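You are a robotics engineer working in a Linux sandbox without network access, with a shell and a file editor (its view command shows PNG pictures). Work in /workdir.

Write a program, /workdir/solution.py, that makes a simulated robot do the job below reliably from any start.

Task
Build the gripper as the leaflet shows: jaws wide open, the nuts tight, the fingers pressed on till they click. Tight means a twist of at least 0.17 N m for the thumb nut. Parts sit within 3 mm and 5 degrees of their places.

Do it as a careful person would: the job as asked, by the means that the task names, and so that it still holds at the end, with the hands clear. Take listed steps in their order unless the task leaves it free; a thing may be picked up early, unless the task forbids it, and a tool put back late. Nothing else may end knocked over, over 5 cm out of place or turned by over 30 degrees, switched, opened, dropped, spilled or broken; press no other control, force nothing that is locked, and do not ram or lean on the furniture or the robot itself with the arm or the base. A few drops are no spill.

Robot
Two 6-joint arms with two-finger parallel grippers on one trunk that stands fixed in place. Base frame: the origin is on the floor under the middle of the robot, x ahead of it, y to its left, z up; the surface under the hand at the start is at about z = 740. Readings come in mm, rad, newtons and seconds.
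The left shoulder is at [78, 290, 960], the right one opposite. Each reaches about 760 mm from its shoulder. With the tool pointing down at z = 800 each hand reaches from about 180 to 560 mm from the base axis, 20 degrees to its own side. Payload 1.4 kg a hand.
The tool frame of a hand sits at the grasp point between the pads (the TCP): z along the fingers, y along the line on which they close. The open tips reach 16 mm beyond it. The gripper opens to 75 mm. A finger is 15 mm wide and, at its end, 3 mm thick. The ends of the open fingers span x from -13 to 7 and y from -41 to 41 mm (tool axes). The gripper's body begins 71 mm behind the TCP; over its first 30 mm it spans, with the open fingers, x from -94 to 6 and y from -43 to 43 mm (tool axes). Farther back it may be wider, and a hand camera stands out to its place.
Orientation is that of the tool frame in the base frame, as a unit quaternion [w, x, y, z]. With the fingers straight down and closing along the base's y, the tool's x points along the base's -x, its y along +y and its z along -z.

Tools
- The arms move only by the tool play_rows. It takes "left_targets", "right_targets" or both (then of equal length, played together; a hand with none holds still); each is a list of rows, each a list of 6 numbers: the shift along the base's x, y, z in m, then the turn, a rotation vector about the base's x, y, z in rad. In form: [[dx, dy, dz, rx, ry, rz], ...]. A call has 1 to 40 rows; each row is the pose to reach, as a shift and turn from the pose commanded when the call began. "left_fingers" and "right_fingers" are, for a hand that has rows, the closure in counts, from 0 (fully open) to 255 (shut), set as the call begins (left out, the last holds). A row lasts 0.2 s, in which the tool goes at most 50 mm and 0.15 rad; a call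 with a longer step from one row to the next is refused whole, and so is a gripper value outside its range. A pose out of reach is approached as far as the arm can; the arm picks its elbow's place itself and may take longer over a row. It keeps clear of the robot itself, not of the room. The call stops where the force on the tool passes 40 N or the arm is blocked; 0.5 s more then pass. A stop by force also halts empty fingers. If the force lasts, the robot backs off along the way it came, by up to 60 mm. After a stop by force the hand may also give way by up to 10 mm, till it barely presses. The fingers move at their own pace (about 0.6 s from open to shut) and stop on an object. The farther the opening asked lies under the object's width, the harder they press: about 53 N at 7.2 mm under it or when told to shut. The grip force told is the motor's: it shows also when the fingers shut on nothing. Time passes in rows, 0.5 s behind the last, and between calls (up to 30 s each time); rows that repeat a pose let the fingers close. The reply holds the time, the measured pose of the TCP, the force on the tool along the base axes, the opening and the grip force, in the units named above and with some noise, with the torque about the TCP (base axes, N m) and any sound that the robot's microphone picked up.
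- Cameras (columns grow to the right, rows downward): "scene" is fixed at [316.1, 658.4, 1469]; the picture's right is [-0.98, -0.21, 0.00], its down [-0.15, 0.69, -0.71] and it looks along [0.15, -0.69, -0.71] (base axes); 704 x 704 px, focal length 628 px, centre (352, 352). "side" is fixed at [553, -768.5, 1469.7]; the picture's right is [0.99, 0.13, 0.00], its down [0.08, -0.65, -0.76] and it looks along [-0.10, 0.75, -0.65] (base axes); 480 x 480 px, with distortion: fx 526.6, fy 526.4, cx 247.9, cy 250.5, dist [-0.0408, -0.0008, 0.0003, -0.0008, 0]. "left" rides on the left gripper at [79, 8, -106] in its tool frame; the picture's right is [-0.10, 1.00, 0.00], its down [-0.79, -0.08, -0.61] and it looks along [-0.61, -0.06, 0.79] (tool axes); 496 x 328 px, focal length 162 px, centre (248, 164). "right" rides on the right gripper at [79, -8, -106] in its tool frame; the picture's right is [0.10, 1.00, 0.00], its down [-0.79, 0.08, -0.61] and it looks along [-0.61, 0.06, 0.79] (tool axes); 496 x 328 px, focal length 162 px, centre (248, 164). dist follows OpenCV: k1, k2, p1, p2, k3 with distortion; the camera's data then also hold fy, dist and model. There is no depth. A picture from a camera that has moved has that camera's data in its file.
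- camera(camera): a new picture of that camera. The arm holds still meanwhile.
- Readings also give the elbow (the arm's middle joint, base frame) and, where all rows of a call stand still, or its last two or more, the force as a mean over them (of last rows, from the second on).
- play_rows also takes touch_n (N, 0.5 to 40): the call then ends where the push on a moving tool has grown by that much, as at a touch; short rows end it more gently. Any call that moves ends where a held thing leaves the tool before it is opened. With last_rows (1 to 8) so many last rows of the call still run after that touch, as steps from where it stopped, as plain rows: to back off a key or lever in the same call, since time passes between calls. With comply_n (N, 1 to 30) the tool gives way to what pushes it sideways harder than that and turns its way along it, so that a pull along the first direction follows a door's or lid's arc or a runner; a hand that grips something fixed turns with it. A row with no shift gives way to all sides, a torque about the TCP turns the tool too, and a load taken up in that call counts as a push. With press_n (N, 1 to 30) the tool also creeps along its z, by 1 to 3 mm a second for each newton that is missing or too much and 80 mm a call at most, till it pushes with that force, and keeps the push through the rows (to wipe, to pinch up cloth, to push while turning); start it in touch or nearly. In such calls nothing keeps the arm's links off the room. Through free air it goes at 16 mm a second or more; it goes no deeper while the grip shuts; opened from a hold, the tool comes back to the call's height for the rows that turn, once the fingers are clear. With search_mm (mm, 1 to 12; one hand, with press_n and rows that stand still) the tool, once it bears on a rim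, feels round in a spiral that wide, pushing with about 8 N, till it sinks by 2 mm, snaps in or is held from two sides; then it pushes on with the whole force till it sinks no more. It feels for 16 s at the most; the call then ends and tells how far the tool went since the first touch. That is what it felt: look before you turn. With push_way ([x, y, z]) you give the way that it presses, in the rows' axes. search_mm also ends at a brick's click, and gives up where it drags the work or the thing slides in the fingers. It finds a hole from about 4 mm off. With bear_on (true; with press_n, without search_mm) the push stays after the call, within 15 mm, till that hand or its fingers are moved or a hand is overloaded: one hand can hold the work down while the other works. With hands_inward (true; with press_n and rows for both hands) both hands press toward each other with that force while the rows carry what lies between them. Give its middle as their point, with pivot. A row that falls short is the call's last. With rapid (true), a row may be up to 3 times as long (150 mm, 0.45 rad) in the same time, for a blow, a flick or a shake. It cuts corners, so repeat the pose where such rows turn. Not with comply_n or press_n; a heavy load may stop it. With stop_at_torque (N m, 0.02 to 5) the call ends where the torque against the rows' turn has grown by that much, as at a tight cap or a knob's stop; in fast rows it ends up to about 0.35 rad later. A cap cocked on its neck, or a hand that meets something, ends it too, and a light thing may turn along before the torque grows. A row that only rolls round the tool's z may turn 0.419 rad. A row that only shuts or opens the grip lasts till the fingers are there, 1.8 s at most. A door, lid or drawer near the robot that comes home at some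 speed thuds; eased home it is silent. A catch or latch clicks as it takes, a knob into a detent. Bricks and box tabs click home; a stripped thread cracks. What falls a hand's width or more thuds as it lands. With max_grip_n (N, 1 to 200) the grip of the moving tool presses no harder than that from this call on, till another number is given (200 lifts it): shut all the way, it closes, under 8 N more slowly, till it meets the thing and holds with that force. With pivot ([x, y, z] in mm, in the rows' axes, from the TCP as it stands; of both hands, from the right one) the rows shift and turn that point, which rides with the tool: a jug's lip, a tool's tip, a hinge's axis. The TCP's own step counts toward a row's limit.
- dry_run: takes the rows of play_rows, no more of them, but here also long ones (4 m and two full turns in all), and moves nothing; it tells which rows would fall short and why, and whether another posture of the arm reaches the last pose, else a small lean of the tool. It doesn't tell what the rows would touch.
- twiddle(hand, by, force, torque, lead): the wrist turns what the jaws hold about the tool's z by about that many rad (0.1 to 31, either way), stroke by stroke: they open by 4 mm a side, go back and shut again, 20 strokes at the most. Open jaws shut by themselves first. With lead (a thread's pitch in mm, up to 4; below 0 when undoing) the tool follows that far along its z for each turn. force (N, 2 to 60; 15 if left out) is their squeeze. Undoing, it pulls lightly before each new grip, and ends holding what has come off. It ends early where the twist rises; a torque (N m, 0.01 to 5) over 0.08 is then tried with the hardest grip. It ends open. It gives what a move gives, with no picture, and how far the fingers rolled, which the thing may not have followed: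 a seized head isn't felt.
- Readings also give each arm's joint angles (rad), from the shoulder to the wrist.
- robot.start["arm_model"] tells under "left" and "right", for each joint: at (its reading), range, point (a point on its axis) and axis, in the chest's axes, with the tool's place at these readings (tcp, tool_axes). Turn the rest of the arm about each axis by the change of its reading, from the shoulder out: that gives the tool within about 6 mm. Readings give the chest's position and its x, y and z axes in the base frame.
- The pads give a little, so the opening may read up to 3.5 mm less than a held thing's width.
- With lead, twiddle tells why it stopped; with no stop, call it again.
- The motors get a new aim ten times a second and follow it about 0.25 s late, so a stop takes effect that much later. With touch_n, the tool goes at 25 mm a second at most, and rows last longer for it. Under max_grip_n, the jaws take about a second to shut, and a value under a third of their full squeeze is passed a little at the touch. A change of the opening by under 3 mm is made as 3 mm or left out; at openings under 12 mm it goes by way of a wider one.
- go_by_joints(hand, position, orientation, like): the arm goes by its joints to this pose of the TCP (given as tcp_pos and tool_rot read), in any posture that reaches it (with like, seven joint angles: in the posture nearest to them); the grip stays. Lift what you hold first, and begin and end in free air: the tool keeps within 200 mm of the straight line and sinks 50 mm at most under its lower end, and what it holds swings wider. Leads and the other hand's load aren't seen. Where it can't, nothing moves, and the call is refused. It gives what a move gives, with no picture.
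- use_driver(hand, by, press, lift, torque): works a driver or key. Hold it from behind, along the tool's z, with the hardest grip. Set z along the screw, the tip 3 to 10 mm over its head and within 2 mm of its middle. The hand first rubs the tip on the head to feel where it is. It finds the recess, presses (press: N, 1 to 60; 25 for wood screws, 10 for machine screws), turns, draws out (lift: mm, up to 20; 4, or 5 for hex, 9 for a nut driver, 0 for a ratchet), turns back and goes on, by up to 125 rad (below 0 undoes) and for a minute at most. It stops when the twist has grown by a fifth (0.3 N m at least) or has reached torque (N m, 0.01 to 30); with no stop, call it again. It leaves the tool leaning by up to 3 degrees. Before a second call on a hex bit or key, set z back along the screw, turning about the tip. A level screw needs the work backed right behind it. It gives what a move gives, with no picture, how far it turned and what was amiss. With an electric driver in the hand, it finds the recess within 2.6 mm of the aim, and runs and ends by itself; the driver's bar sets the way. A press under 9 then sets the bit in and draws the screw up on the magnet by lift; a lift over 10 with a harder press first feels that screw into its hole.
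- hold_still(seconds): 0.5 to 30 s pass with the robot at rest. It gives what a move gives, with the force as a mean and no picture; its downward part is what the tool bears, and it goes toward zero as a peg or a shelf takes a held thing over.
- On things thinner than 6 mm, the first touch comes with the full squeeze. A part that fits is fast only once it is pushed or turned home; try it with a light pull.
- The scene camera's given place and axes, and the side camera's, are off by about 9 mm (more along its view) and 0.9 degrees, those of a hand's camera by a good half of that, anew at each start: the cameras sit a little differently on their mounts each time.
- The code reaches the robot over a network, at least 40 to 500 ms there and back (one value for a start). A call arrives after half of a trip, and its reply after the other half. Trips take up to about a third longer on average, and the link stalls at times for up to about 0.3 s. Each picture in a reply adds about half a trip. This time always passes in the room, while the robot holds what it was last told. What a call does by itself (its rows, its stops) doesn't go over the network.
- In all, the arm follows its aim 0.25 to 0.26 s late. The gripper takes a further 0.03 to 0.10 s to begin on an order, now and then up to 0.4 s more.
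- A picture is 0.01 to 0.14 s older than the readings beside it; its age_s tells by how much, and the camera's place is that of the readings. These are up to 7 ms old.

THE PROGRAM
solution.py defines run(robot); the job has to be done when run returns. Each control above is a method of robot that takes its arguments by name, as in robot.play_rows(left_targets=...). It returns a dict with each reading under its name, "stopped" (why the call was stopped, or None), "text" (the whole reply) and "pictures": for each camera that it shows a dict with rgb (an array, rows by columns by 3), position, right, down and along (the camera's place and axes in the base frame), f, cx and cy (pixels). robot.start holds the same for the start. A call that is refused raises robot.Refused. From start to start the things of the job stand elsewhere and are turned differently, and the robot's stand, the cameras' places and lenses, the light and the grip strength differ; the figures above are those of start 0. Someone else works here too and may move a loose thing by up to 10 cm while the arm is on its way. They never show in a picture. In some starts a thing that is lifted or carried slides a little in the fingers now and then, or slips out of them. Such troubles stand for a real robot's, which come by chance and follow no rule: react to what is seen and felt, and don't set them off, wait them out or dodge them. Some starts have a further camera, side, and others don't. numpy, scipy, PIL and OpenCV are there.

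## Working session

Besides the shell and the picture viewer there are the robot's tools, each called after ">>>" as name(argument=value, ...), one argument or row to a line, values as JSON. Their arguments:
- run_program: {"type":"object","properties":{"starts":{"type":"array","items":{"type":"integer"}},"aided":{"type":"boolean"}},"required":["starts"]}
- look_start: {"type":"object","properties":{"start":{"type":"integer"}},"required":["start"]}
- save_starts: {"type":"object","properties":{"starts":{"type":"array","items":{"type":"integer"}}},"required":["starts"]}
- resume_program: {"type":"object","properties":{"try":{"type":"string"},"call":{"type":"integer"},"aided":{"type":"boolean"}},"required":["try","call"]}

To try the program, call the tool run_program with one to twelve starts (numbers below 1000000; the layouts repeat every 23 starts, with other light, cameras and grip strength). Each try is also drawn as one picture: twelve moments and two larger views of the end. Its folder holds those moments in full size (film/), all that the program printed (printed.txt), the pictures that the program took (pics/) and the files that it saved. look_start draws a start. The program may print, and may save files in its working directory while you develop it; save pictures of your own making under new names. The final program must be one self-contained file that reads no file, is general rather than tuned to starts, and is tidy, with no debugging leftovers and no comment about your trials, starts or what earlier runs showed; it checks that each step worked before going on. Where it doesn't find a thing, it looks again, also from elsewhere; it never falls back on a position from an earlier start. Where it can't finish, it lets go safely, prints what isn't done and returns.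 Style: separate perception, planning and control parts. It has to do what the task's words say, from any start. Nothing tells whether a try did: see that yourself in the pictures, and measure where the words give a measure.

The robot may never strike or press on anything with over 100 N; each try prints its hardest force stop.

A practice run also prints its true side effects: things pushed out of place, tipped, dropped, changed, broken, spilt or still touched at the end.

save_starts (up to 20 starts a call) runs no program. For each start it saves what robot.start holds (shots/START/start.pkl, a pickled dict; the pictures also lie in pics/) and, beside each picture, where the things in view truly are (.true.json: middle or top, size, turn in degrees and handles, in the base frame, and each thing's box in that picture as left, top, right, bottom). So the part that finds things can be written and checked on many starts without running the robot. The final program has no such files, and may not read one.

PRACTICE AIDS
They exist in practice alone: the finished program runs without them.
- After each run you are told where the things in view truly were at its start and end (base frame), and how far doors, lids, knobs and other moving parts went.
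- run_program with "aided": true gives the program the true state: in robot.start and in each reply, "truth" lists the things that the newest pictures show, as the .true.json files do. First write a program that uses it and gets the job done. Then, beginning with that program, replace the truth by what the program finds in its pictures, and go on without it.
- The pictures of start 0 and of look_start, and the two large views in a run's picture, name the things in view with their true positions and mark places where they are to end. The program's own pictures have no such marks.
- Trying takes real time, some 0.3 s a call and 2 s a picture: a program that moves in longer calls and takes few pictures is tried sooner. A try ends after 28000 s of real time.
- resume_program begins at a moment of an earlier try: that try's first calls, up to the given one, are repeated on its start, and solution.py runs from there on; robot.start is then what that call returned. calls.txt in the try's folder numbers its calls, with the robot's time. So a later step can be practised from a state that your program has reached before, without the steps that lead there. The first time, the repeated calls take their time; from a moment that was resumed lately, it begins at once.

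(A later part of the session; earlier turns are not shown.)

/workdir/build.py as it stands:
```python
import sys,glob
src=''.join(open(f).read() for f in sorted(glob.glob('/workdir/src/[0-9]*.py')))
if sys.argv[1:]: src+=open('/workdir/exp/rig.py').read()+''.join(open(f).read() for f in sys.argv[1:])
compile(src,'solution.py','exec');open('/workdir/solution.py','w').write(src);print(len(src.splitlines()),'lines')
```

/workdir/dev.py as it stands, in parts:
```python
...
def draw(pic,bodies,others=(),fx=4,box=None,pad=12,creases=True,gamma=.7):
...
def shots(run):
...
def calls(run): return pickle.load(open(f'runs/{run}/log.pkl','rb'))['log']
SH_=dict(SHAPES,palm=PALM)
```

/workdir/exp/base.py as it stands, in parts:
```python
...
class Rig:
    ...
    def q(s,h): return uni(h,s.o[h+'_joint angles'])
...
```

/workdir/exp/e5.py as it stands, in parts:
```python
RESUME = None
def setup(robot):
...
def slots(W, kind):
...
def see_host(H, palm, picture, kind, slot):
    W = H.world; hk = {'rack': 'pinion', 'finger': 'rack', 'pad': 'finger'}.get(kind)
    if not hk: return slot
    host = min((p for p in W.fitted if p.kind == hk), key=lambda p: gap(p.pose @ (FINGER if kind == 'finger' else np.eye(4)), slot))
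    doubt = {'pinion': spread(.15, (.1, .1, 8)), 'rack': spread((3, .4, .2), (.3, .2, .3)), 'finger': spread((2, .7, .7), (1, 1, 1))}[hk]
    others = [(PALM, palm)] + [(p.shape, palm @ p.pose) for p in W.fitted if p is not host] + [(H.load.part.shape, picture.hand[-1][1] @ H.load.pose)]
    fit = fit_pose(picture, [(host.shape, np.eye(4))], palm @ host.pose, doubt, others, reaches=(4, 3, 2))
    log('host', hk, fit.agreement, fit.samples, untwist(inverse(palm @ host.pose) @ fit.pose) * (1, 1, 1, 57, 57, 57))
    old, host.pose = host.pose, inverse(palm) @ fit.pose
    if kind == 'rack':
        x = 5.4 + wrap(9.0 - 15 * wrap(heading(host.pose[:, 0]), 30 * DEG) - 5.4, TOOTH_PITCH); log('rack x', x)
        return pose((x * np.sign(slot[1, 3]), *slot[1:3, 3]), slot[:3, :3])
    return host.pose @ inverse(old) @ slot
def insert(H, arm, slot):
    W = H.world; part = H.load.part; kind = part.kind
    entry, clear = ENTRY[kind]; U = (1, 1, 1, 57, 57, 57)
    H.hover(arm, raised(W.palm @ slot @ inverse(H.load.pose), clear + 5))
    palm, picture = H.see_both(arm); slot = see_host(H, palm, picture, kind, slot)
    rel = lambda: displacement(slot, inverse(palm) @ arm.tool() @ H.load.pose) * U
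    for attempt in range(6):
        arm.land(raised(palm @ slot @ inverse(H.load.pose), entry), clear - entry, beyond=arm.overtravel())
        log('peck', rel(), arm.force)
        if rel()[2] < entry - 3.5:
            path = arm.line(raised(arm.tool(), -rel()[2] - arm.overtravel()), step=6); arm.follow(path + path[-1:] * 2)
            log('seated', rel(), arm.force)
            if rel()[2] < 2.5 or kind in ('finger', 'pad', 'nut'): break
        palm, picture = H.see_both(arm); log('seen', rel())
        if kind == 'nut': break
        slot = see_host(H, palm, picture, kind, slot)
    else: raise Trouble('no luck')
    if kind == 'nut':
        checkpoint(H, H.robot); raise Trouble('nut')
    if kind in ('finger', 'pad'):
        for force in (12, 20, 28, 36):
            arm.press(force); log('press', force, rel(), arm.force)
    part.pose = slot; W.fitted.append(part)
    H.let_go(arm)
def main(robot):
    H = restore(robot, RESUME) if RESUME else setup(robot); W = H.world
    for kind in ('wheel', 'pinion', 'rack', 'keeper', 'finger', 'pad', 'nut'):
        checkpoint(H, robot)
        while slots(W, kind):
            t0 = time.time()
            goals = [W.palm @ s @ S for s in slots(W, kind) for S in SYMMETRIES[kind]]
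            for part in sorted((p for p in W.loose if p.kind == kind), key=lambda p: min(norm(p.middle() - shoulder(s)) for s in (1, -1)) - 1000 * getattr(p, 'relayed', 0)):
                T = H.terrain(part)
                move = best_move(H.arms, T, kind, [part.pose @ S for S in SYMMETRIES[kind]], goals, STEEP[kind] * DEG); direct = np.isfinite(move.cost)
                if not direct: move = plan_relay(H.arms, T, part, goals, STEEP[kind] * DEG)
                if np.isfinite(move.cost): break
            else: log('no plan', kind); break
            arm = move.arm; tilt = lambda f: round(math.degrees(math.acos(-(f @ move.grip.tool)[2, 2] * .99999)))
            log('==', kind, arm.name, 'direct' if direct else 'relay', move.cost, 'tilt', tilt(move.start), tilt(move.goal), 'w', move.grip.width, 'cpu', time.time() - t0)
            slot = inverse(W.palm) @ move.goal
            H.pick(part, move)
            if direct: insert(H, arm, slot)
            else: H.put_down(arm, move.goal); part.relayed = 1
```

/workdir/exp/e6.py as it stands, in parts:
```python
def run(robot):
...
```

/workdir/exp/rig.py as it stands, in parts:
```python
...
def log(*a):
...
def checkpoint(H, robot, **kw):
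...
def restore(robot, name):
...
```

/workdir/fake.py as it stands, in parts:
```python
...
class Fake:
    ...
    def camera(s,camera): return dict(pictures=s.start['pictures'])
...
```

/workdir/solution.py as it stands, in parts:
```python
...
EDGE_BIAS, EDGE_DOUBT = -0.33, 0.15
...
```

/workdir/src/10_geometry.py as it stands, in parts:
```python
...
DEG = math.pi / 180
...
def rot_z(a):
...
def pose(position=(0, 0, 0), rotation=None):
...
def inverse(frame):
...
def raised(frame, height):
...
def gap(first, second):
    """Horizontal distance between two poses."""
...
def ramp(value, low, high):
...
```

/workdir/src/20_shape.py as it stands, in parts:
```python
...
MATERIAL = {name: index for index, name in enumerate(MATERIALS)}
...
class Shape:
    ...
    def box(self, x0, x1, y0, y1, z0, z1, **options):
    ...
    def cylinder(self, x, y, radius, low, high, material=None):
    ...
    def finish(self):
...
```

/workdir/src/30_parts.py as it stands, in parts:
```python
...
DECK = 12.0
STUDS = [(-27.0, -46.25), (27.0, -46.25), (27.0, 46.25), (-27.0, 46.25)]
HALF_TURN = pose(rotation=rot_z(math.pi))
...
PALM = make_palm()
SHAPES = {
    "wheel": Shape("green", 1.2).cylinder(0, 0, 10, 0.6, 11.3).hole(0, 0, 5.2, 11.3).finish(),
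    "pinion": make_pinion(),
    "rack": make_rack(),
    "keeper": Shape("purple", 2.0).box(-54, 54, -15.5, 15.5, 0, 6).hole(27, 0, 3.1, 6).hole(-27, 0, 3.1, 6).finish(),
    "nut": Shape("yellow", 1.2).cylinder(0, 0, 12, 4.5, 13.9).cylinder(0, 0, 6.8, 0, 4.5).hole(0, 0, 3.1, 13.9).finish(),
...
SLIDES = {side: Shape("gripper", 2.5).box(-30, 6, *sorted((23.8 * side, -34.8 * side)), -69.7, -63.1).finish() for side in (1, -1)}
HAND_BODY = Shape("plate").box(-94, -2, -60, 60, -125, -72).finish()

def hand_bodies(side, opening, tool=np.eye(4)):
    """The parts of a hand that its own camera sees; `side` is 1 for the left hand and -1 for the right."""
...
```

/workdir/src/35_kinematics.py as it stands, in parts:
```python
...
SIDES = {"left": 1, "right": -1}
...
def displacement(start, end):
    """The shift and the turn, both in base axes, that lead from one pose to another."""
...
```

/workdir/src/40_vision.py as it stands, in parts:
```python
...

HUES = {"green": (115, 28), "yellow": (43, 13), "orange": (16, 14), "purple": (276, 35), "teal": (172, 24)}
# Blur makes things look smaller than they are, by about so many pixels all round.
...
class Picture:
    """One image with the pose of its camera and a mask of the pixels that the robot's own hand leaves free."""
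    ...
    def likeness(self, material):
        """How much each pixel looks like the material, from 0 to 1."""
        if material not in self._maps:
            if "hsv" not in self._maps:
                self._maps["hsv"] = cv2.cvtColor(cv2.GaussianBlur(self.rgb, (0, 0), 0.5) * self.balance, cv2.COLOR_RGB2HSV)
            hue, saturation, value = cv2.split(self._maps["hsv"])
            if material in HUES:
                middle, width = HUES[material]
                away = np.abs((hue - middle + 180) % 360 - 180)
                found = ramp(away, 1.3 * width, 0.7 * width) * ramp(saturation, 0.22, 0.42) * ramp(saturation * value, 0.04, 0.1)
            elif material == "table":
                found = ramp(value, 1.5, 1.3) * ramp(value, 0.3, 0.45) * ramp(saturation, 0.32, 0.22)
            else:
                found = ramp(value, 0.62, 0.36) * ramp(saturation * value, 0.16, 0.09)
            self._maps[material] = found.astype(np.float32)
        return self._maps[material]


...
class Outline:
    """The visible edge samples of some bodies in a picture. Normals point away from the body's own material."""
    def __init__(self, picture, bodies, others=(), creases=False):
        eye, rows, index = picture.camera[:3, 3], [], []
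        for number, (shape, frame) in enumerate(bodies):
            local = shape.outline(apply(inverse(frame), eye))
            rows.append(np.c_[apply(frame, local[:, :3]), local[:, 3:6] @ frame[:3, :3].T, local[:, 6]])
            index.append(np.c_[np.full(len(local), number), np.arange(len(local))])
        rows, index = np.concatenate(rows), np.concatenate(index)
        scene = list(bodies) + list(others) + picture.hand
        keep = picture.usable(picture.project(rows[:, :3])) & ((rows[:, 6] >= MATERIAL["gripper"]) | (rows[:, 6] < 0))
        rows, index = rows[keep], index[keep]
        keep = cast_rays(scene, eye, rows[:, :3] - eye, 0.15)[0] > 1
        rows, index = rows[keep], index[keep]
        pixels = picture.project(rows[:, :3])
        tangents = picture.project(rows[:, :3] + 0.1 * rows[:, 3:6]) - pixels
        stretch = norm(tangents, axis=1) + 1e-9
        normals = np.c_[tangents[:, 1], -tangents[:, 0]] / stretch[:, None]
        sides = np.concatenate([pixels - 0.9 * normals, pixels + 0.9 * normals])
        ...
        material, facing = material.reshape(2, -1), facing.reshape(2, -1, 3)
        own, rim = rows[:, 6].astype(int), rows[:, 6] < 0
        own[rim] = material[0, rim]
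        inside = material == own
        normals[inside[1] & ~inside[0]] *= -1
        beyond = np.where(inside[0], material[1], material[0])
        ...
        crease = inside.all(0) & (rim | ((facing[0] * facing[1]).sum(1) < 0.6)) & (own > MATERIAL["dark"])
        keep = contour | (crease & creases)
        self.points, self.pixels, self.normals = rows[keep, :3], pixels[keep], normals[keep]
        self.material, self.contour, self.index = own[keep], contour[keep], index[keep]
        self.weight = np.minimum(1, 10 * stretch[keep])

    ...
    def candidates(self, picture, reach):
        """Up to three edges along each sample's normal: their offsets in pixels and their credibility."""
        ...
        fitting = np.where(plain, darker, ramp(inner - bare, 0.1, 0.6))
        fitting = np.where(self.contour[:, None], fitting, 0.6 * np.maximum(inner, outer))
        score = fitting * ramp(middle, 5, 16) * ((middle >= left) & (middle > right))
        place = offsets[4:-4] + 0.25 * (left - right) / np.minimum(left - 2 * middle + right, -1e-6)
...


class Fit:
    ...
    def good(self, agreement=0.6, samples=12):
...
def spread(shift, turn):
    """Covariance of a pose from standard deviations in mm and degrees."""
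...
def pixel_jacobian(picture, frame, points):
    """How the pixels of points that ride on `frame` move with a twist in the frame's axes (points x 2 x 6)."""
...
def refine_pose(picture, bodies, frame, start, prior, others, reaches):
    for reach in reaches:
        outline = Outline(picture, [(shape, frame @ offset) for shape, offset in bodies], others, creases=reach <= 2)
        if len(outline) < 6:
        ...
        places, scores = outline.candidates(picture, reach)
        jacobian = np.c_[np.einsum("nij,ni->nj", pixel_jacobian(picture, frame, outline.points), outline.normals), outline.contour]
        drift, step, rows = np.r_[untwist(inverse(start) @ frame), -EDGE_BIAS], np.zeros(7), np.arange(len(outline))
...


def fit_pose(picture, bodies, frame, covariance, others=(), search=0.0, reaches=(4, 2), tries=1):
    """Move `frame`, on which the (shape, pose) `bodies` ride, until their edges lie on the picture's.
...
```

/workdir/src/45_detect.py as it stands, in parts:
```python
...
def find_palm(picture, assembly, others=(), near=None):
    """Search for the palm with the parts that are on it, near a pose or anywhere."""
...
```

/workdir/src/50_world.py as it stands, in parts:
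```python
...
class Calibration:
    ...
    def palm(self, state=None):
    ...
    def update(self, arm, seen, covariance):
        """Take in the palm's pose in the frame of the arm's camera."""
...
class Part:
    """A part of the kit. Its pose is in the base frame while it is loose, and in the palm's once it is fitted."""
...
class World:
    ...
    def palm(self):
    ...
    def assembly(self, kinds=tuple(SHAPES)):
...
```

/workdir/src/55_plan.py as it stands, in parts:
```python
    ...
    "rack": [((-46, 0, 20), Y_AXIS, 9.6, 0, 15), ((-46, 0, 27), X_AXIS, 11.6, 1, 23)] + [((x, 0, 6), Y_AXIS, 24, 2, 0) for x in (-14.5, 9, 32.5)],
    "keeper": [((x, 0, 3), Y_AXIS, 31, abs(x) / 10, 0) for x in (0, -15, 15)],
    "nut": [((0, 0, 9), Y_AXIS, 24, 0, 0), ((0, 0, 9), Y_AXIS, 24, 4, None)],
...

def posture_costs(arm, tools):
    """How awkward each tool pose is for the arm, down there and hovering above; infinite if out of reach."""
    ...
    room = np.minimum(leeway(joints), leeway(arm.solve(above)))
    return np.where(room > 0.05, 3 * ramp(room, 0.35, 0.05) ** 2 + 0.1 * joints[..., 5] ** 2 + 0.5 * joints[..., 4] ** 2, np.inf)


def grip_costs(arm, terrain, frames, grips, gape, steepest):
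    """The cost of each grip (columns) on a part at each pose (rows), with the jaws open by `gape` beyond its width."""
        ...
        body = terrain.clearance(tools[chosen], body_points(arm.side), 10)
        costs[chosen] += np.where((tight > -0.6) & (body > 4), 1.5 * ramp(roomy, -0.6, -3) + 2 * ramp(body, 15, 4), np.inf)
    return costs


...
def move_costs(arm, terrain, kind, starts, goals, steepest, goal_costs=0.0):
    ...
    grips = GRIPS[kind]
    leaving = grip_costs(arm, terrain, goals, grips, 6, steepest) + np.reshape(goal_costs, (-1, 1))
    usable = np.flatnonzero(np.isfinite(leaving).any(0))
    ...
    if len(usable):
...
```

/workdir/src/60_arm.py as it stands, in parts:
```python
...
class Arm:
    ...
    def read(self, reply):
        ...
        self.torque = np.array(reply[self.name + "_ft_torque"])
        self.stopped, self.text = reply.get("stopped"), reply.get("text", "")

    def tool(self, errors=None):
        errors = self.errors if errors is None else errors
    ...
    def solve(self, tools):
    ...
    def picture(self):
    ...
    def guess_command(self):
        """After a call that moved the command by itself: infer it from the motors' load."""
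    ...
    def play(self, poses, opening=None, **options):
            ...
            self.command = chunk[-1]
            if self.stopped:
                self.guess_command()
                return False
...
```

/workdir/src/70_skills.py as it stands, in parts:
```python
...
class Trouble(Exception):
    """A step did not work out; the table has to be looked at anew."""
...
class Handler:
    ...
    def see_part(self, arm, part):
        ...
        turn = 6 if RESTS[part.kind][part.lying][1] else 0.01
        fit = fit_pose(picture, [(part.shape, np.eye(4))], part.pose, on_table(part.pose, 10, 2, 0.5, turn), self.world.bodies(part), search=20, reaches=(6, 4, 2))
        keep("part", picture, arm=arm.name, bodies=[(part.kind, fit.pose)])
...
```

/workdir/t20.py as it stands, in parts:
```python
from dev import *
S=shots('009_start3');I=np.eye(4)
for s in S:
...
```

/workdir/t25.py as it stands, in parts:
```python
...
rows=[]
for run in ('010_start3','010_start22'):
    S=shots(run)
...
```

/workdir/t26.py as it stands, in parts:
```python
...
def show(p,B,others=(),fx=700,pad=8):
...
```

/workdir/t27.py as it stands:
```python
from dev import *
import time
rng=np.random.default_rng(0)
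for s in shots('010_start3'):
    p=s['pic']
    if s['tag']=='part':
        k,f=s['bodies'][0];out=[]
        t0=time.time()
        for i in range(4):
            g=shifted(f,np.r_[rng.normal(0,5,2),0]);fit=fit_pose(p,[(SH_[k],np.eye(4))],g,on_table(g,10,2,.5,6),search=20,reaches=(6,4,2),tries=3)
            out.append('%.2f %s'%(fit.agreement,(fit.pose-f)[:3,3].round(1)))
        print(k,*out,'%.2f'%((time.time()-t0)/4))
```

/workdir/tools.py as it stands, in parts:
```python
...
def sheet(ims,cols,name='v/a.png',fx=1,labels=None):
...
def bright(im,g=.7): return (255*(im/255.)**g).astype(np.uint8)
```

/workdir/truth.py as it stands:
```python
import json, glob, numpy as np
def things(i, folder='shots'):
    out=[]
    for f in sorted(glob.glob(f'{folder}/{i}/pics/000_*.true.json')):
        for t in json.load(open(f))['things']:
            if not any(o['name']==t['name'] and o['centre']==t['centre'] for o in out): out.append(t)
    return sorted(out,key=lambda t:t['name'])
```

```bash
cd /workdir && cat > t28.py <<'E'
from dev import *
from t26 import show
import fake
exec(open('exp/rig.py').read());exec(open('exp/e5.py').read())
class R: pass
H=restore(R(),'runs/010_start3/state135.pkl');W=H.world
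L=calls('010_start3');arm=H.arms[1];arm.read(L[-2]['o'])
d=json.load(open('runs/010_start3/pics/192_right.json'));d['rgb']=cv2.imread('runs/010_start3/pics/192_right.png')[:,:,::-1]
d=dict(shots('010_start3')[-1],rgb=d['rgb'])
p=Picture(d,arm.tool()@arm.mount);p.hand=hand_bodies(arm.side,arm.opening,arm.tool())
for s in slots(W,'keeper'): print(s[:3,3],(W.palm@s)[:3,3])
S=slots(W,'keeper');S.sort(key=lambda s:-gap(W.palm@s,arm.tool()));W.fitted.append(Part('keeper',S[0]))
load=[(SHAPES['keeper'],raised(W.palm@S[1],25))]
B=[(s,W.palm@f) for s,f in W.assembly(('wheel','keeper'))]
others=load+[(q.shape,W.palm@q.pose) for q in W.fitted if q.kind in('rack','pinion')]
f=fit_pose(p,W.assembly(('wheel','keeper')),W.palm,spread(3,1),others,search=5,reaches=(5,3,2));print(f.agreement,f.samples,displacement(W.palm,f.pose))
sheet([show(p,[(s,f.pose@o) for s,o in W.assembly(('wheel','keeper'))],others,fx=900,pad=40)],1)
E
python3 t28.py | cut -c1-170
```

```text
[  0.   -46.25  24.  ] [383.78  86.71 764.  ]
[ 0.   46.25 24.  ] [299.73  48.08 764.  ]
0.44155844155844154 385 [-2.49  1.58 -0.64 -0.    0.02  0.01]
```

View /workdir/v/a.png

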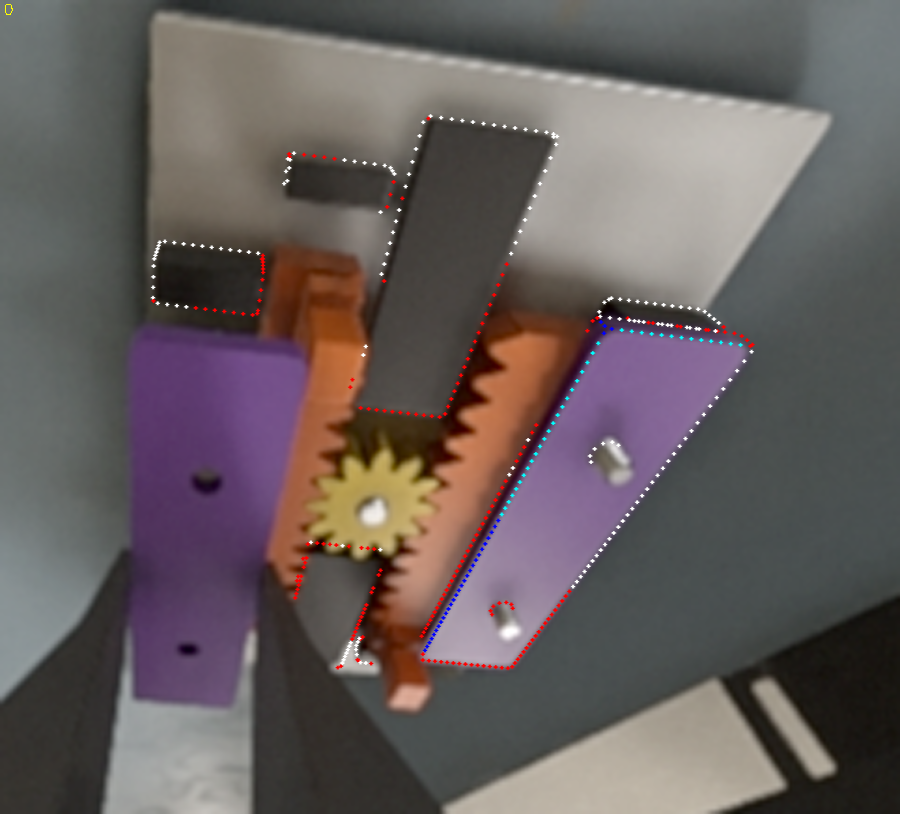

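```bash
cd /workdir && python3 - <<'E'
s=open('src/40_vision.py').read()
s=s.replace('''HUES = {"green": (115, 28), "yellow": (43, 13), "orange": (16, 14), "purple": (276, 35), "teal": (172, 24)}''',
'''# For each coloured material: its hue, the hue's tolerance and the least saturation that tells it from table and plate.
HUES = {"green": (115, 28, 0.16), "yellow": (43, 13, 0.22), "orange": (16, 14, 0.22), "purple": (278, 28, 0.1), "teal": (172, 22, 0.2)}''')
s=s.replace("middle, width = HUES[material]","middle, width, pale = HUES[material]").replace("ramp(saturation, 0.22, 0.42) *","ramp(saturation, pale, 1.9 * pale) *")
s=s.replace('((rows[:, 6] >= MATERIAL["gripper"]) | (rows[:, 6] < 0))','(rows[:, 6] != MATERIAL["steel"])')
s=s.replace('''        keep = contour | (crease & creases)
''','''        plate = own == MATERIAL["plate"]
        crease |= plate & ~rim & (contour | ((facing[0] * facing[1]).sum(1) < 0.6))
        contour &= ~plate
        keep = contour | (crease & creases)
''')
s=s.replace('''        fitting = np.where(self.contour[:, None], fitting, 0.6 * np.maximum(inner, outer))
        score = fitting * ramp(middle, 5, 16)''','''        fitting = np.where(self.contour[:, None], fitting, 0.5 * np.maximum(inner, outer))
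        # Glare and shade can hide the colours, so from close by any edge counts a little.
        floor = 0.35 if reach <= 3 else 0.1
        score = (floor + (1 - floor) * fitting) * ramp(middle, 5, 16)''')
s=s.replace("creases=reach <= 2)","creases=reach <= 2)")
open('src/40_vision.py','w').write(s)
s=open('src/30_parts.py').read().replace('HAND_BODY = Shape("plate")','HAND_BODY = Shape("steel")');open('src/30_parts.py','w').write(s)
E
python3 t28.py | cut -c1-170;python3 t27.py | cut -c1-170; cat t15.py | cut -c1-250
```

```text
[  0.   -46.25  24.  ] [383.78  86.71 764.  ]
[ 0.   46.25 24.  ] [299.73  48.08 764.  ]
0.8072916666666666 384 [-1.83  1.72  0.29  0.    0.02  0.01]
wheel 0.99 [ 0.3  0.3 -0.9] 0.99 [ 0.3  0.3 -1. ] 0.99 [ 0.3  0.3 -0.9] 0.99 [ 0.3  0.3 -1. ] 0.02
wheel 1.00 [ 0.3 -0.6 -1.5] 1.00 [ 0.3 -0.6 -1.4] 1.00 [ 0.3 -0.6 -1.4] 1.00 [ 0.3 -0.6 -1.4] 0.02
wheel 1.00 [ 0.7  0.3 -1. ] 1.00 [ 0.7  0.3 -1.1] 1.00 [ 0.7  0.3 -1.1] 1.00 [ 0.7  0.3 -1. ] 0.02
wheel 0.99 [ 1.8  0.5 -1.7] 0.99 [ 1.6  0.5 -1.6] 0.99 [ 1.7  0.5 -1.6] 0.99 [ 1.6  0.5 -1.6] 0.02
wheel 1.00 [ 0.1 -0.  -0.3] 1.00 [ 0.1 -0.1 -0.3] 1.00 [ 0.1 -0.  -0.2] 1.00 [ 0.1 -0.1 -0.3] 0.02
pinion 0.83 [ 0.6  0.1 -0.3] 0.85 [ 0.8  0.1 -0.4] 0.85 [ 0.7  0.1 -0.4] 0.85 [ 0.8  0.1 -0.4] 0.06
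pinion 0.85 [ 0.2  0.1 -0.3] 0.85 [ 0.1  0.  -0.1] 0.85 [ 0.1  0.  -0.2] 0.85 [ 0.1  0.  -0.1] 0.07
rack 0.88 [-7.7 -1.  -0.8] 0.88 [-7.7 -1.  -0.8] 0.88 [-7.7 -1.  -0.8] 0.88 [-7.7 -1.  -0.8] 0.16
rack 1.00 [-0.2 -0.1  0.2] 1.00 [-0.1 -0.1  0.1] 1.00 [-0.2 -0.1  0.2] 1.00 [-0.1 -0.1  0.2] 0.07
keeper 0.92 [ 0.1  0.  -0.3] 0.92 [ 0.1  0.  -0.2] 0.92 [ 0.1  0.  -0.3] 0.92 [ 0.1  0.1 -0.3] 0.04
keeper 0.99 [ 0.3  1.6 -1. ] 0.99 [ 0.3  1.6 -1. ] 0.99 [ 0.3  1.7 -1.1] 0.99 [ 0.3  1.7 -1.1] 0.04
from dev import *
import time
from truth import things
NAME={'guide wheel':'wheel','pinion':'pinion','toothed rack':'rack','keeper strip':'keeper','thumb nut':'nut','gripper finger':'finger','finger pad':'pad'}
out={}
for i in map(int,sys.argv[1:]):
    s=pickle.load(open(f'shots/{i}/start.pkl','rb'));p=s['pictures']['scene'];pic=Picture(p,given(p));t0=time.time()
    f=find_palm(pic,[(PALM,np.eye(4))]);t1=time.time();tr=things(i)
    tp=[t for t in tr if t['name']=='gripper palm'][0];e=f.pose[:2,3]-tp['centre'][:2]
    F=find_parts(pic,[(PALM,f.pose)] if f.good() else [],COUNTS)
    msg=[];C=[apply(x.pose,SHAPES[k].middle) for k,_,x in F];used=set()
    for t in tr:
        if t['name'] in NAME:
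            m=[j for j,(k,_,x) in enumerate(F) if k==NAME[t['name']] and norm(C[j][:2]-t['centre'][:2])<30]
            if not m: msg.append('miss '+NAME[t['name']]+str(pic.project(np.array(t['centre'])).astype(int)))
            used|=set(m)
    for j,(k,r,x) in enumerate(F):
        if j not in used and k!='nut': msg.append(f'extra {k}{pic.project(C[j]).astype(int)}')
        if r>(k=='finger'): msg.append(f'rest {k}{r}')
    print(i,'palm %.2f'%f.agreement,e.round(),'nuts',sum(k=='nut' for k,_,_ in F),'min ag %.2f'%min(x.agreement for _,_,x in F),msg,'t %.1f %.1f'%(t1-t0,time.time()-t1))
    pickle.dump((f,F),open(f'v/det{i}.pkl','wb'))
```

View /workdir/v/a.png

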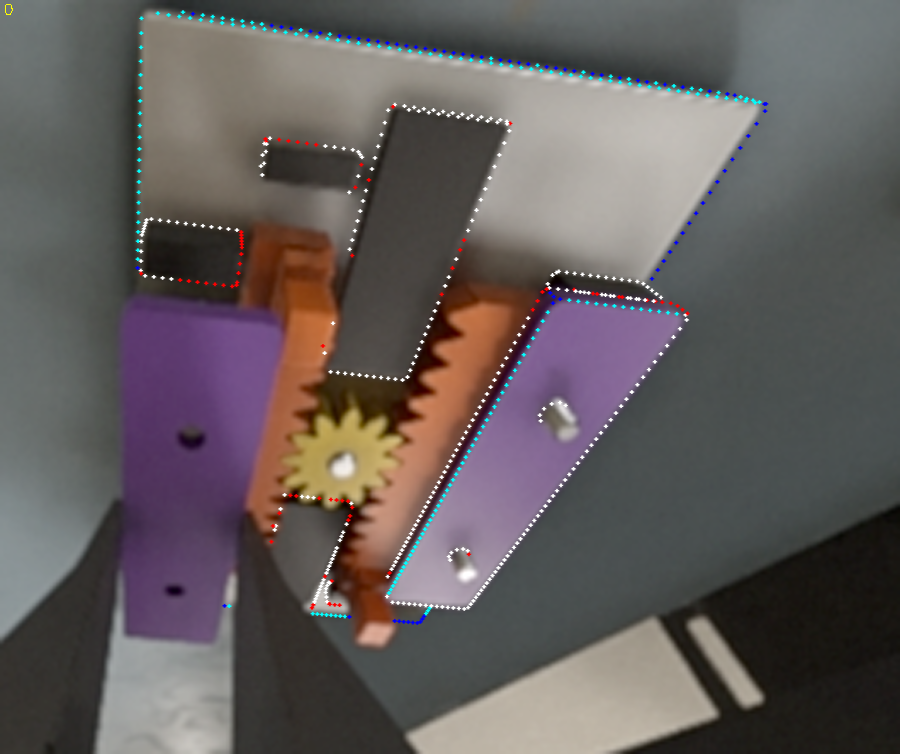

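```bash
cd /workdir && cat > t29.py <<'E'
from dev import *
from scipy.optimize import least_squares
P0=dict(px=88,py=62,g0=24,g1=80,gw=12,gh=4,s0=65.85,s1=71.85,sy0=16.1,sy1=35.8,sh=7.1,b0=46,b1=54,by0=38.1,by1=60,bh=12)
def mk(**k):
    globals().update(k)
    shape = Shape("dark", 2.0); shape._count=lambda l,s,c=iter(CN) if CN else None: (CN0.append(max(1,int(l/s+.377))) or CN0[-1]) if c is None else next(c)
    shape.box(-px, px, -py, py, 0, DECK, material="plate")
    shape.cylinder(0, 0, 4, DECK, DECK + 13.5, "steel")
    for frame in (np.eye(4), HALF_TURN):
        shape.box(g0, g1, -gw, gw, DECK, DECK + gh, frame=frame)
        shape.box(s0,s1,sy0,sy1, DECK, DECK + sh, frame=frame)
        shape.box(b0,b1,by0,by1, DECK, DECK + bh, frame=frame)
        shape.box(-b1,-b0,by0,by1, DECK, DECK + bh, frame=frame)
    for x, y in STUDS:
        shape.cylinder(x, y, 5, DECK, DECK + 12, "steel").cylinder(x, y, 3, DECK + 12, 39.7, "steel")
    del shape._count
    return shape.finish()
CN0=[];CN=None;mk(**P0);CN=list(CN0)
S=[s for r in('010_start3','010_start22','009_start3') for s in shots(r) if s['tag']=='cal']
for s in S:
    s['pic'].hand=hand_bodies(SIDES[s['arm']],75,s['pic'].camera@inverse(pose((79,8*SIDES[s['arm']],-106),np.array([[-.1*SIDES[s['arm']],1,0],[-.79,-.08*SIDES[s['arm']],-.61],[-.61,-.06*SIDES[s['arm']],.79]]).T)))
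    s['f0']=find_palm(s['pic'],[(PALM,np.eye(4))]) if 0 else None
import re
def palm_of(run):
    return {'3':pose((346,68,740),rot_z(115*DEG)),'22':pose((314,-108,740),rot_z(-1.22))}[run.split('start')[1]]
S=[]
for r in('010_start3','010_start22'):
    for s in shots(r):
        if s['tag']=='cal':
            p=s['pic'];p.free[135:,150:350]=0
            f=find_palm(p,[(PALM,np.eye(4))],near=palm_of(r))
            if f.good(.8): S.append((p,f.pose))
print(len(S))
P=dict(P0)
for it in range(3):
    sh0=mk(**P);D=np.array([mk(**dict(P,**{k:P[k]+1})).edges[:,:3]-sh0.edges[:,:3] for k in P]);mk(**P)
    H=np.eye(len(P))*.5;g=np.zeros(len(P))
    for i,(p,f) in enumerate(S):
        f=fit_pose(p,[(sh0,np.eye(4))],f,spread(3,1),reaches=(3,2)).pose;S[i]=(p,f)
        o=Outline(p,[(sh0,f)],(),True);pl,sc=o.candidates(p,2);b=(sc/(1+(pl/1.)**2)).argmax(1);r=pl[np.arange(len(o)),b];w=sc[np.arange(len(o)),b]/(1+(r/.9)**2)**2*o.weight
        J=np.einsum('nij,ni->nj',pixel_jacobian(p,f,o.points),o.normals);Jm=np.einsum('nj,knj->nk',J[:,:3],D[:,o.index[:,1]])
        A=np.c_[J,o.contour];Hn=A.T@(A*w[:,None])+np.diag([0]*6+[40]);B=A.T@(Jm*w[:,None]);r=r-EDGE_BIAS*o.contour
        H+=Jm.T@(Jm*w[:,None])-B.T@np.linalg.solve(Hn,B);g+=Jm.T@(w*r)-B.T@np.linalg.solve(Hn,A.T@(w*r))
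    H[list(P).index('g1'),list(P).index('g1')]+=1e5
    d=np.linalg.solve(H,g);P={k:P[k]+x for k,x in zip(P,d)}
    print({k:round(float(v),2) for k,v in P.items()})
E
python3 t29.py | cut -c1-300
```

```text
22
{'px': 87.71, 'py': 61.94, 'g0': 23.99, 'g1': 80.0, 'gw': 12.07, 'gh': 4.01, 's0': 65.72, 's1': 71.99, 'sy0': 16.25, 'sy1': 35.76, 'sh': 7.14, 'b0': 46.0, 'b1': 54.11, 'by0': 38.0, 'by1': 60.04, 'bh': 12.14}
{'px': 87.64, 'py': 61.91, 'g0': 23.99, 'g1': 80.0, 'gw': 12.08, 'gh': 3.99, 's0': 65.68, 's1': 72.01, 'sy0': 16.25, 'sy1': 35.75, 'sh': 7.1, 'b0': 46.0, 'b1': 54.13, 'by0': 37.96, 'by1': 60.06, 'bh': 12.16}
{'px': 87.62, 'py': 61.89, 'g0': 23.99, 'g1': 80.0, 'gw': 12.09, 'gh': 3.97, 's0': 65.66, 's1': 72.02, 'sy0': 16.25, 'sy1': 35.75, 'sh': 7.07, 'b0': 46.01, 'b1': 54.13, 'by0': 37.94, 'by1': 60.07, 'bh': 12.15}
```

```bash
cd /workdir && python3 - <<'E'
s=open('src/55_plan.py').read()
s=s.replace('''def posture_costs(arm, tools):''','''def room_to_trunk(tools):
    """How far the wrist, the camera and the hand stay ahead of where they could meet the robot's own body."""
    points = np.array([(-44, 0, -166, 1), (79, 0, -106, 1), (0, 0, 0, 1), (-94, 0, -90, 1)])
    return (tools[..., 0, :] @ points.T - (207, 190, 202, 222)).min(-1)


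def posture_costs(arm, tools):''')
s=s.replace('''    return np.where(room > 0.05, 3 * ramp(room, 0.35, 0.05) ** 2 + 0.1 * joints[..., 5] ** 2 + 0.5 * joints[..., 4] ** 2, np.inf)''',
'''    costs = 3 * ramp(room, 0.35, 0.05) ** 2 + 0.1 * joints[..., 5] ** 2 + 0.5 * joints[..., 4] ** 2
    return np.where((room > 0.05) & (room_to_trunk(tools) > 0), costs + ramp(room_to_trunk(tools), 20, 0), np.inf)''')
open('src/55_plan.py','w').write(s)
s=open('src/60_arm.py').read()
s=s.replace('''        self.stopped, self.text = reply.get("stopped"), reply.get("text", "")
''','''        self.stopped, self.text = reply.get("stopped"), reply.get("text", "")
        self.fell_short = "out of reach" in self.text
''')
s=s.replace('''            if self.stopped:
                self.guess_command()''','''            if self.stopped or self.fell_short:
                self.guess_command()''')
open('src/60_arm.py','w').write(s)
s=open('src/70_skills.py').read()
s=s.replace("search=20, reaches=(6, 4, 2))","search=20, reaches=(6, 4, 2), tries=3)")
open('src/70_skills.py','w').write(s)
s=open('exp/e5.py').read()
s=s.replace("RESUME = None","RESUME = '/workdir/runs/010_start3/state135.pkl'")
s=s.replace("doubt, others, reaches=(4, 3, 2))","doubt, others, search=14 * (hk == 'rack'), reaches=(4, 3, 2), tries=3)")
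s=s.replace("""        checkpoint(H, H.robot); raise Trouble('nut')
""","""        checkpoint(H, H.robot)
        for by in (6, 12, 25):
            z0 = arm.tool()[2, 3]
            o = H.robot.twiddle(hand=arm.name, by=by, lead=1.0, torque=0.22); arm.read(o); arm.guess_command()
            log('twiddle', by, rel(), arm.force, arm.torque, arm.opening, arm.joints[5]); keep('tw', arm.picture(), arm=arm.name, bodies=[('palm', palm)])
        H.load.width = 24
""")
s=s.replace("('wheel', 'pinion', 'rack', 'keeper', 'finger', 'pad', 'nut'):\n        checkpoint(H, robot)\n        while slots(W, kind):","('wheel', 'pinion', 'rack', 'keeper', 'nut', 'finger', 'pad'):\n        if slots(W, kind): checkpoint(H, robot)\n        while len(slots(W, kind)) > 3 * (kind == 'nut'):")
open('exp/e5.py','w').write(s)
E
python3 build.py exp/e5.py
```

```text
1510 lines
```

>>> resume_program(
  try="010_start3",
  call=135,
  aided=true,
)

```text
start 3: the program ran to its end; ended at 440 s after 30 calls; force stops 0; side effects: gr nut1 is still touched; picture: runs/012_start3/film.png
truly, at the start (base frame, mm): gripper palm middle [346.0, 68.0, 760.0], turned 115.0 degrees; pinion middle [686.0, -38.0, 746.0], turned 114.0 degrees; toothed rack middle [620.0, 256.0, 757.0], turned 32.0 degrees; finger pad middle [468.0, 259.0, 753.0], turned 78.0 degrees; keeper strip middle [506.0, -174.0, 752.0], turned -102.0 degrees; toothed rack middle [386.0, 435.0, 757.0], turned -172.0 degrees; finger pad middle [579.0, 27.0, 753.0], turned -158.0 degrees; keeper strip middle [566.0, -187.0, 752.0], turned -102.0 degrees; guide wheel middle [364.0, -98.0, 746.0], turned -42.0 degrees; guide wheel middle [483.0, -6.0, 746.0], turned 60.0 degrees; guide wheel middle [672.0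, -197.0, 746.0], turned -150.0 degrees; guide wheel middle [537.0, -56.0, 746.0], turned -101.0 degrees; gripper finger middle [539.0, 130.0, 750.0], turned 27.0 degrees; gripper finger middle [681.0, 36.0, 750.0], turned -164.0 degrees; thumb nut middle [628.0, -380.0, 747.0], turned 79.0 degrees; thumb nut middle [255.0, -152.0, 747.0], turned 79.0 degrees
truly, at the end (base frame, mm): gripper palm middle [346.0, 68.0, 760.0], turned 115.0 degrees; pinion middle [347.0, 68.0, 758.0], turned -150.0 degrees; toothed rack middle [321.0, 64.0, 769.0], turned -65.0 degrees; finger pad middle [468.0, 259.0, 753.0], turned 78.0 degrees; keeper strip middle [304.0, 48.0, 768.0], turned -65.0 degrees; toothed rack middle [368.0, 78.0, 769.0], turned 115.0 degrees; finger pad middle [579.0, 27.0, 753.0], turned -158.0 degrees; keeper strip middle [574.0, -189.0, 752.0], turned -103.0 degrees; guide wheel middle [316.0, 24.0, 758.0], turned 10.0 degrees; guide wheel middle [293.0, 73.0, 758.0], turned -126.0 degrees; guide wheel middle [400.0, 63.0, 758.0], turned -141.0 degrees; guide wheel middle [377.0, 112.0, 758.0], turned -21.0 degrees; gripper finger middle [539.0, 130.0, 750.0], turned 27.0 degrees; gripper finger middle [681.0, 36.0, 750.0], turned -164.0 degrees; thumb nut middle [628.0, -380.0, 747.0], turned 79.0 degrees; thumb nut middle [295.0, 74.0, 798.0], turned 70.0 degrees
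2.22 -0.46 -0.   -0.25]
 378 landed [-0.45 -0.67 -1.24] [0.3 0.  1.2]
 380 closed 29.4 31 [ 0.65  0.    1.98 -0.28  0.16 -0.01]
 386 hover [ 0.78 -0.12 -1.08  0.1   0.04  0.03] [-2.15  1.57  1.43 -4.1   1.45 -2.63]
 386 palm right 0.79 398 [ 0.49  0.69  0.29  0.75 -0.16  0.19]
 386 load 0.91 123 [ 0.29  0.02 -1.12  0.04  0.87 -0.29]
 390 peck [-0.08  0.16  5.48  0.21  0.23  0.11] [0.4 0.2 0.4]
 392 seated [-0.99 -0.36  0.86 -0.09  0.54  0.16] [-1.2   0.11  5.73]
 395 == keeper right direct 0.79 tilt 10 10 w 31 cpu 0.03
 400 hover [ 0.1  -1.18 -1.69  0.02  0.15  0.  ] [-2.56  4.68 -2.61  0.8   1.21 -2.52]
 400 part keeper 0.84 148 [-5.97 -4.7   0.5  -0.09  0.05 -0.29]
 404 landed [-0.61 -0.55 -1.41] [ 0.5 -1.7  0.7]
 406 closed 0.0 31 [ 0.69  0.    2.6  -0.36  0.27 -0.01]
 412 hover [-0.44  0.56  0.96  0.07 -0.2  -0.02] [ 2.04 -4.93  5.77 -4.41 -2.21  2.27]
 412 palm right 0.82 427 [ 0.06 -0.04 -0.14  0.87 -0.29  0.13]
 412 load 0.11 102 [-0.08 -1.27 -0.31  0.15  0.07  1.05]
 416 peck [ 0.78 -0.48  4.7  -0.35  0.06  0.17] [ 0.2 -0.2  0.8]
 418 seated [ 1.23 -1.51 -9.99 -0.5  -0.13  0.17] [-0.1   0.23  0.85]
 421 checkpoint 158
 421 == nut right direct 0.02 tilt 0 0 w 24 cpu 0.04
 427 hover [-1.71 -0.99 -2.63 -0.24  0.27  0.11] [ 1.6   6.65  6.02 -6.34  0.05 -0.37]
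 427 part nut 0.8 90 [-11.28  -0.67  -1.29   0.03  -0.04   0.  ]
 431 touch 0.24
 431 landed [ 1.15  1.24 -0.  ] [ 0.3 -0.5 11.8]
 432 closed 22.4 24 [-1.03  0.    0.58  0.36 -0.71  0.01]
 439 hover [ 0.53  1.78  1.44  0.01 -0.14 -0.03] [  1.67   5.27 -16.15   9.47  -1.97   2.16]
 439 load 0.48 54 [-5.54  0.12 -0.24  0.02  0.4   0.01]
Traceback (most recent call last):
  File "solution.py", line 1447, in run
    try: main(Spy(robot))
         ~~~~^^^^^^^^^^^^
  File "solution.py", line 1509, in main
    if direct: insert(H, arm, slot)
               ~~~~~~^^^^^^^^^^^^^^
  File "solution.py", line 1467, in insert
    palm, picture = H.see_both(arm); slot = see_host(H, palm, picture, kind, slot)
                    ~~~~~~~~~~^^^^^
  File "solution.py", line 1345, in see_both
    keep("both", picture, arm=arm.name, bodies=[("palm", palm), (load.part.kind, arm.tool() @ load.pose)] + [(p.kind, palm @ p.pose) for p in self.world.fitted])
                                                                                                                      ~~~~~^~~~~~~~
ValueError: matmul: Input operand 0 does not have enough dimensions (has 0, gufunc core with signature (n?,k),(k,m?)->(n?,m?) requires 1)
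```

```bash
cd /workdir && ls runs/012_start3/pics runs/012_start3/film | head -40 | tr '\n' ' '; python3 - <<'E'
from dev import *
S=shots('012_start3');print([s['tag'] for s in S])
ims=[]
for s in (S[2],S[3],S[4]):
    p=s['pic'];B=[(SH_[k],f) for k,f in s['bodies'] if f is not None]
    ims.append(draw(p,B,fx=2.3,box=(90,0,410,200)))
f=sorted(glob.glob('runs/012_start3/pics/*right.png'))[-1]
ims.append(cv2.resize(bright(cv2.imread(f)[:200,90:410,::-1]),None,fx=2.3,fy=2.3,interpolation=cv2.INTER_CUBIC))
sheet(ims,2)
E
```

```text
runs/012_start3/film: 00_0s.png 01_27s.png 02_50s.png 03_73s.png 04_97s.png 05_121s.png 06_158s.png 07_191s.png 08_240s.png 09_301s.png 10_358s.png 11_440s.png  runs/012_start3/pics: 175_right.json 175_right.png 181_right.json 181_right.png 188_right.json 188_right.png 193_right.json 193_right.png 200_right.json 200_right.png 205_right.json 205_right.png ['part', 'both', 'part', 'both', 'part']
```

View /workdir/v/a.png

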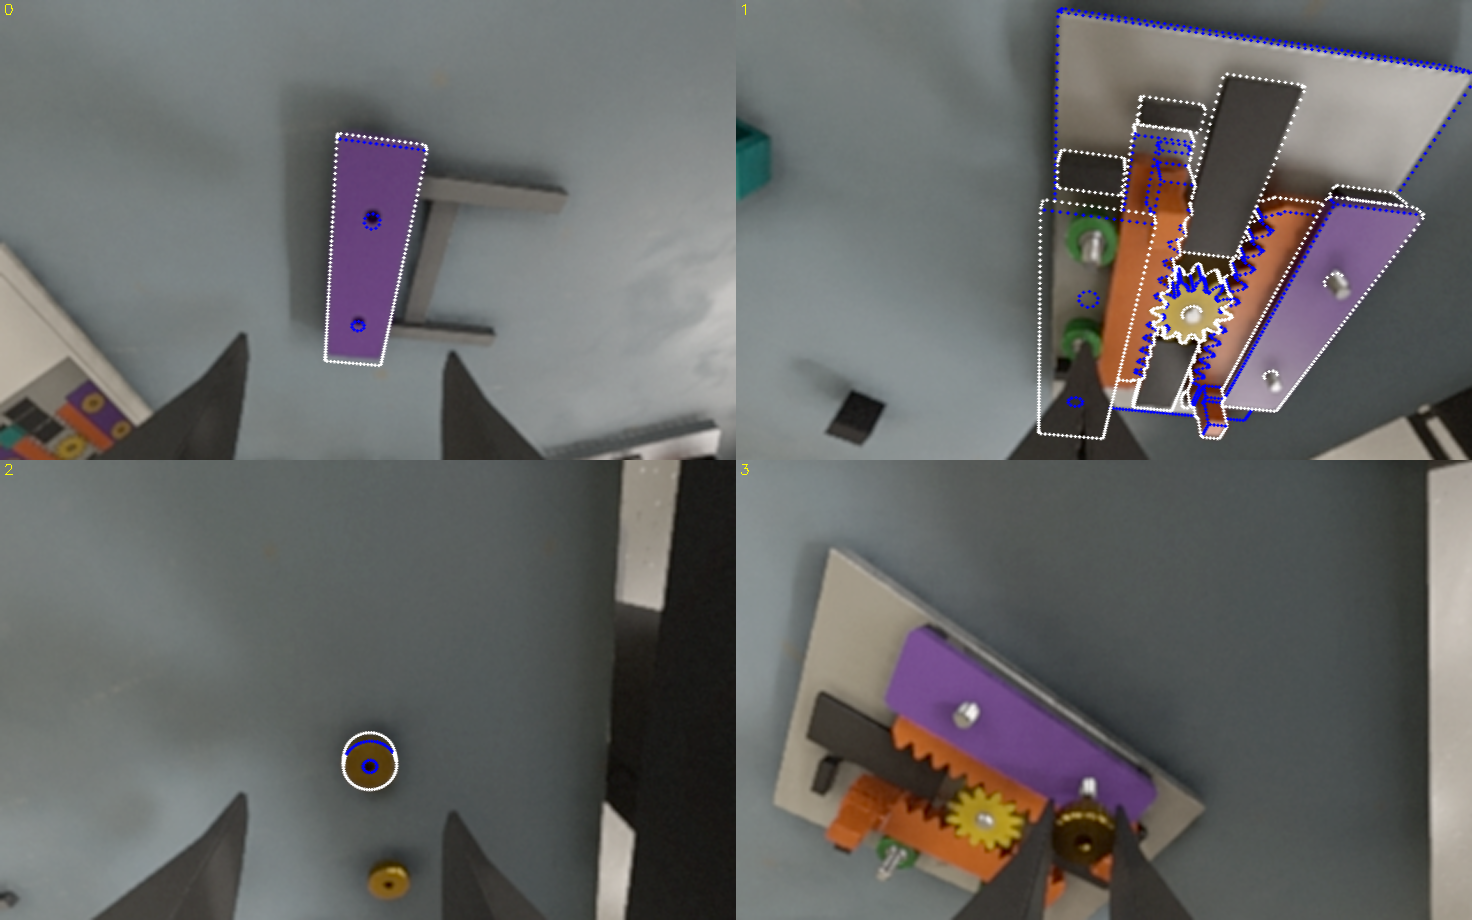

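```bash
cd /workdir && sed -i 's|Y_AXIS, 31, abs(x) / 10, 0) for|Y_AXIS, 31, abs(x) / 10, -2.5) for|' src/55_plan.py && python3 - <<'E'
s=open('/workdir/src/55_plan.py').read()
s=s.replace("costs[chosen] += np.where((tight > -0.6) & (body > 4)","costs[chosen] += np.where((tight > -0.6 - give) & (body > 4)")
s=s.replace("def grip_costs(arm, terrain, frames, grips, gape, steepest):","def grip_costs(arm, terrain, frames, grips, gape, steepest, give=0.0):")
s=s.replace("leaving = grip_costs(arm, terrain, goals, grips, 6, steepest) +","leaving = grip_costs(arm, terrain, goals, grips, 6, steepest, 2.5 * (kind == \"keeper\")) +")
open('/workdir/src/55_plan.py','w').write(s)
E
python3 build.py exp/e5.py
```

```text
1510 lines
```

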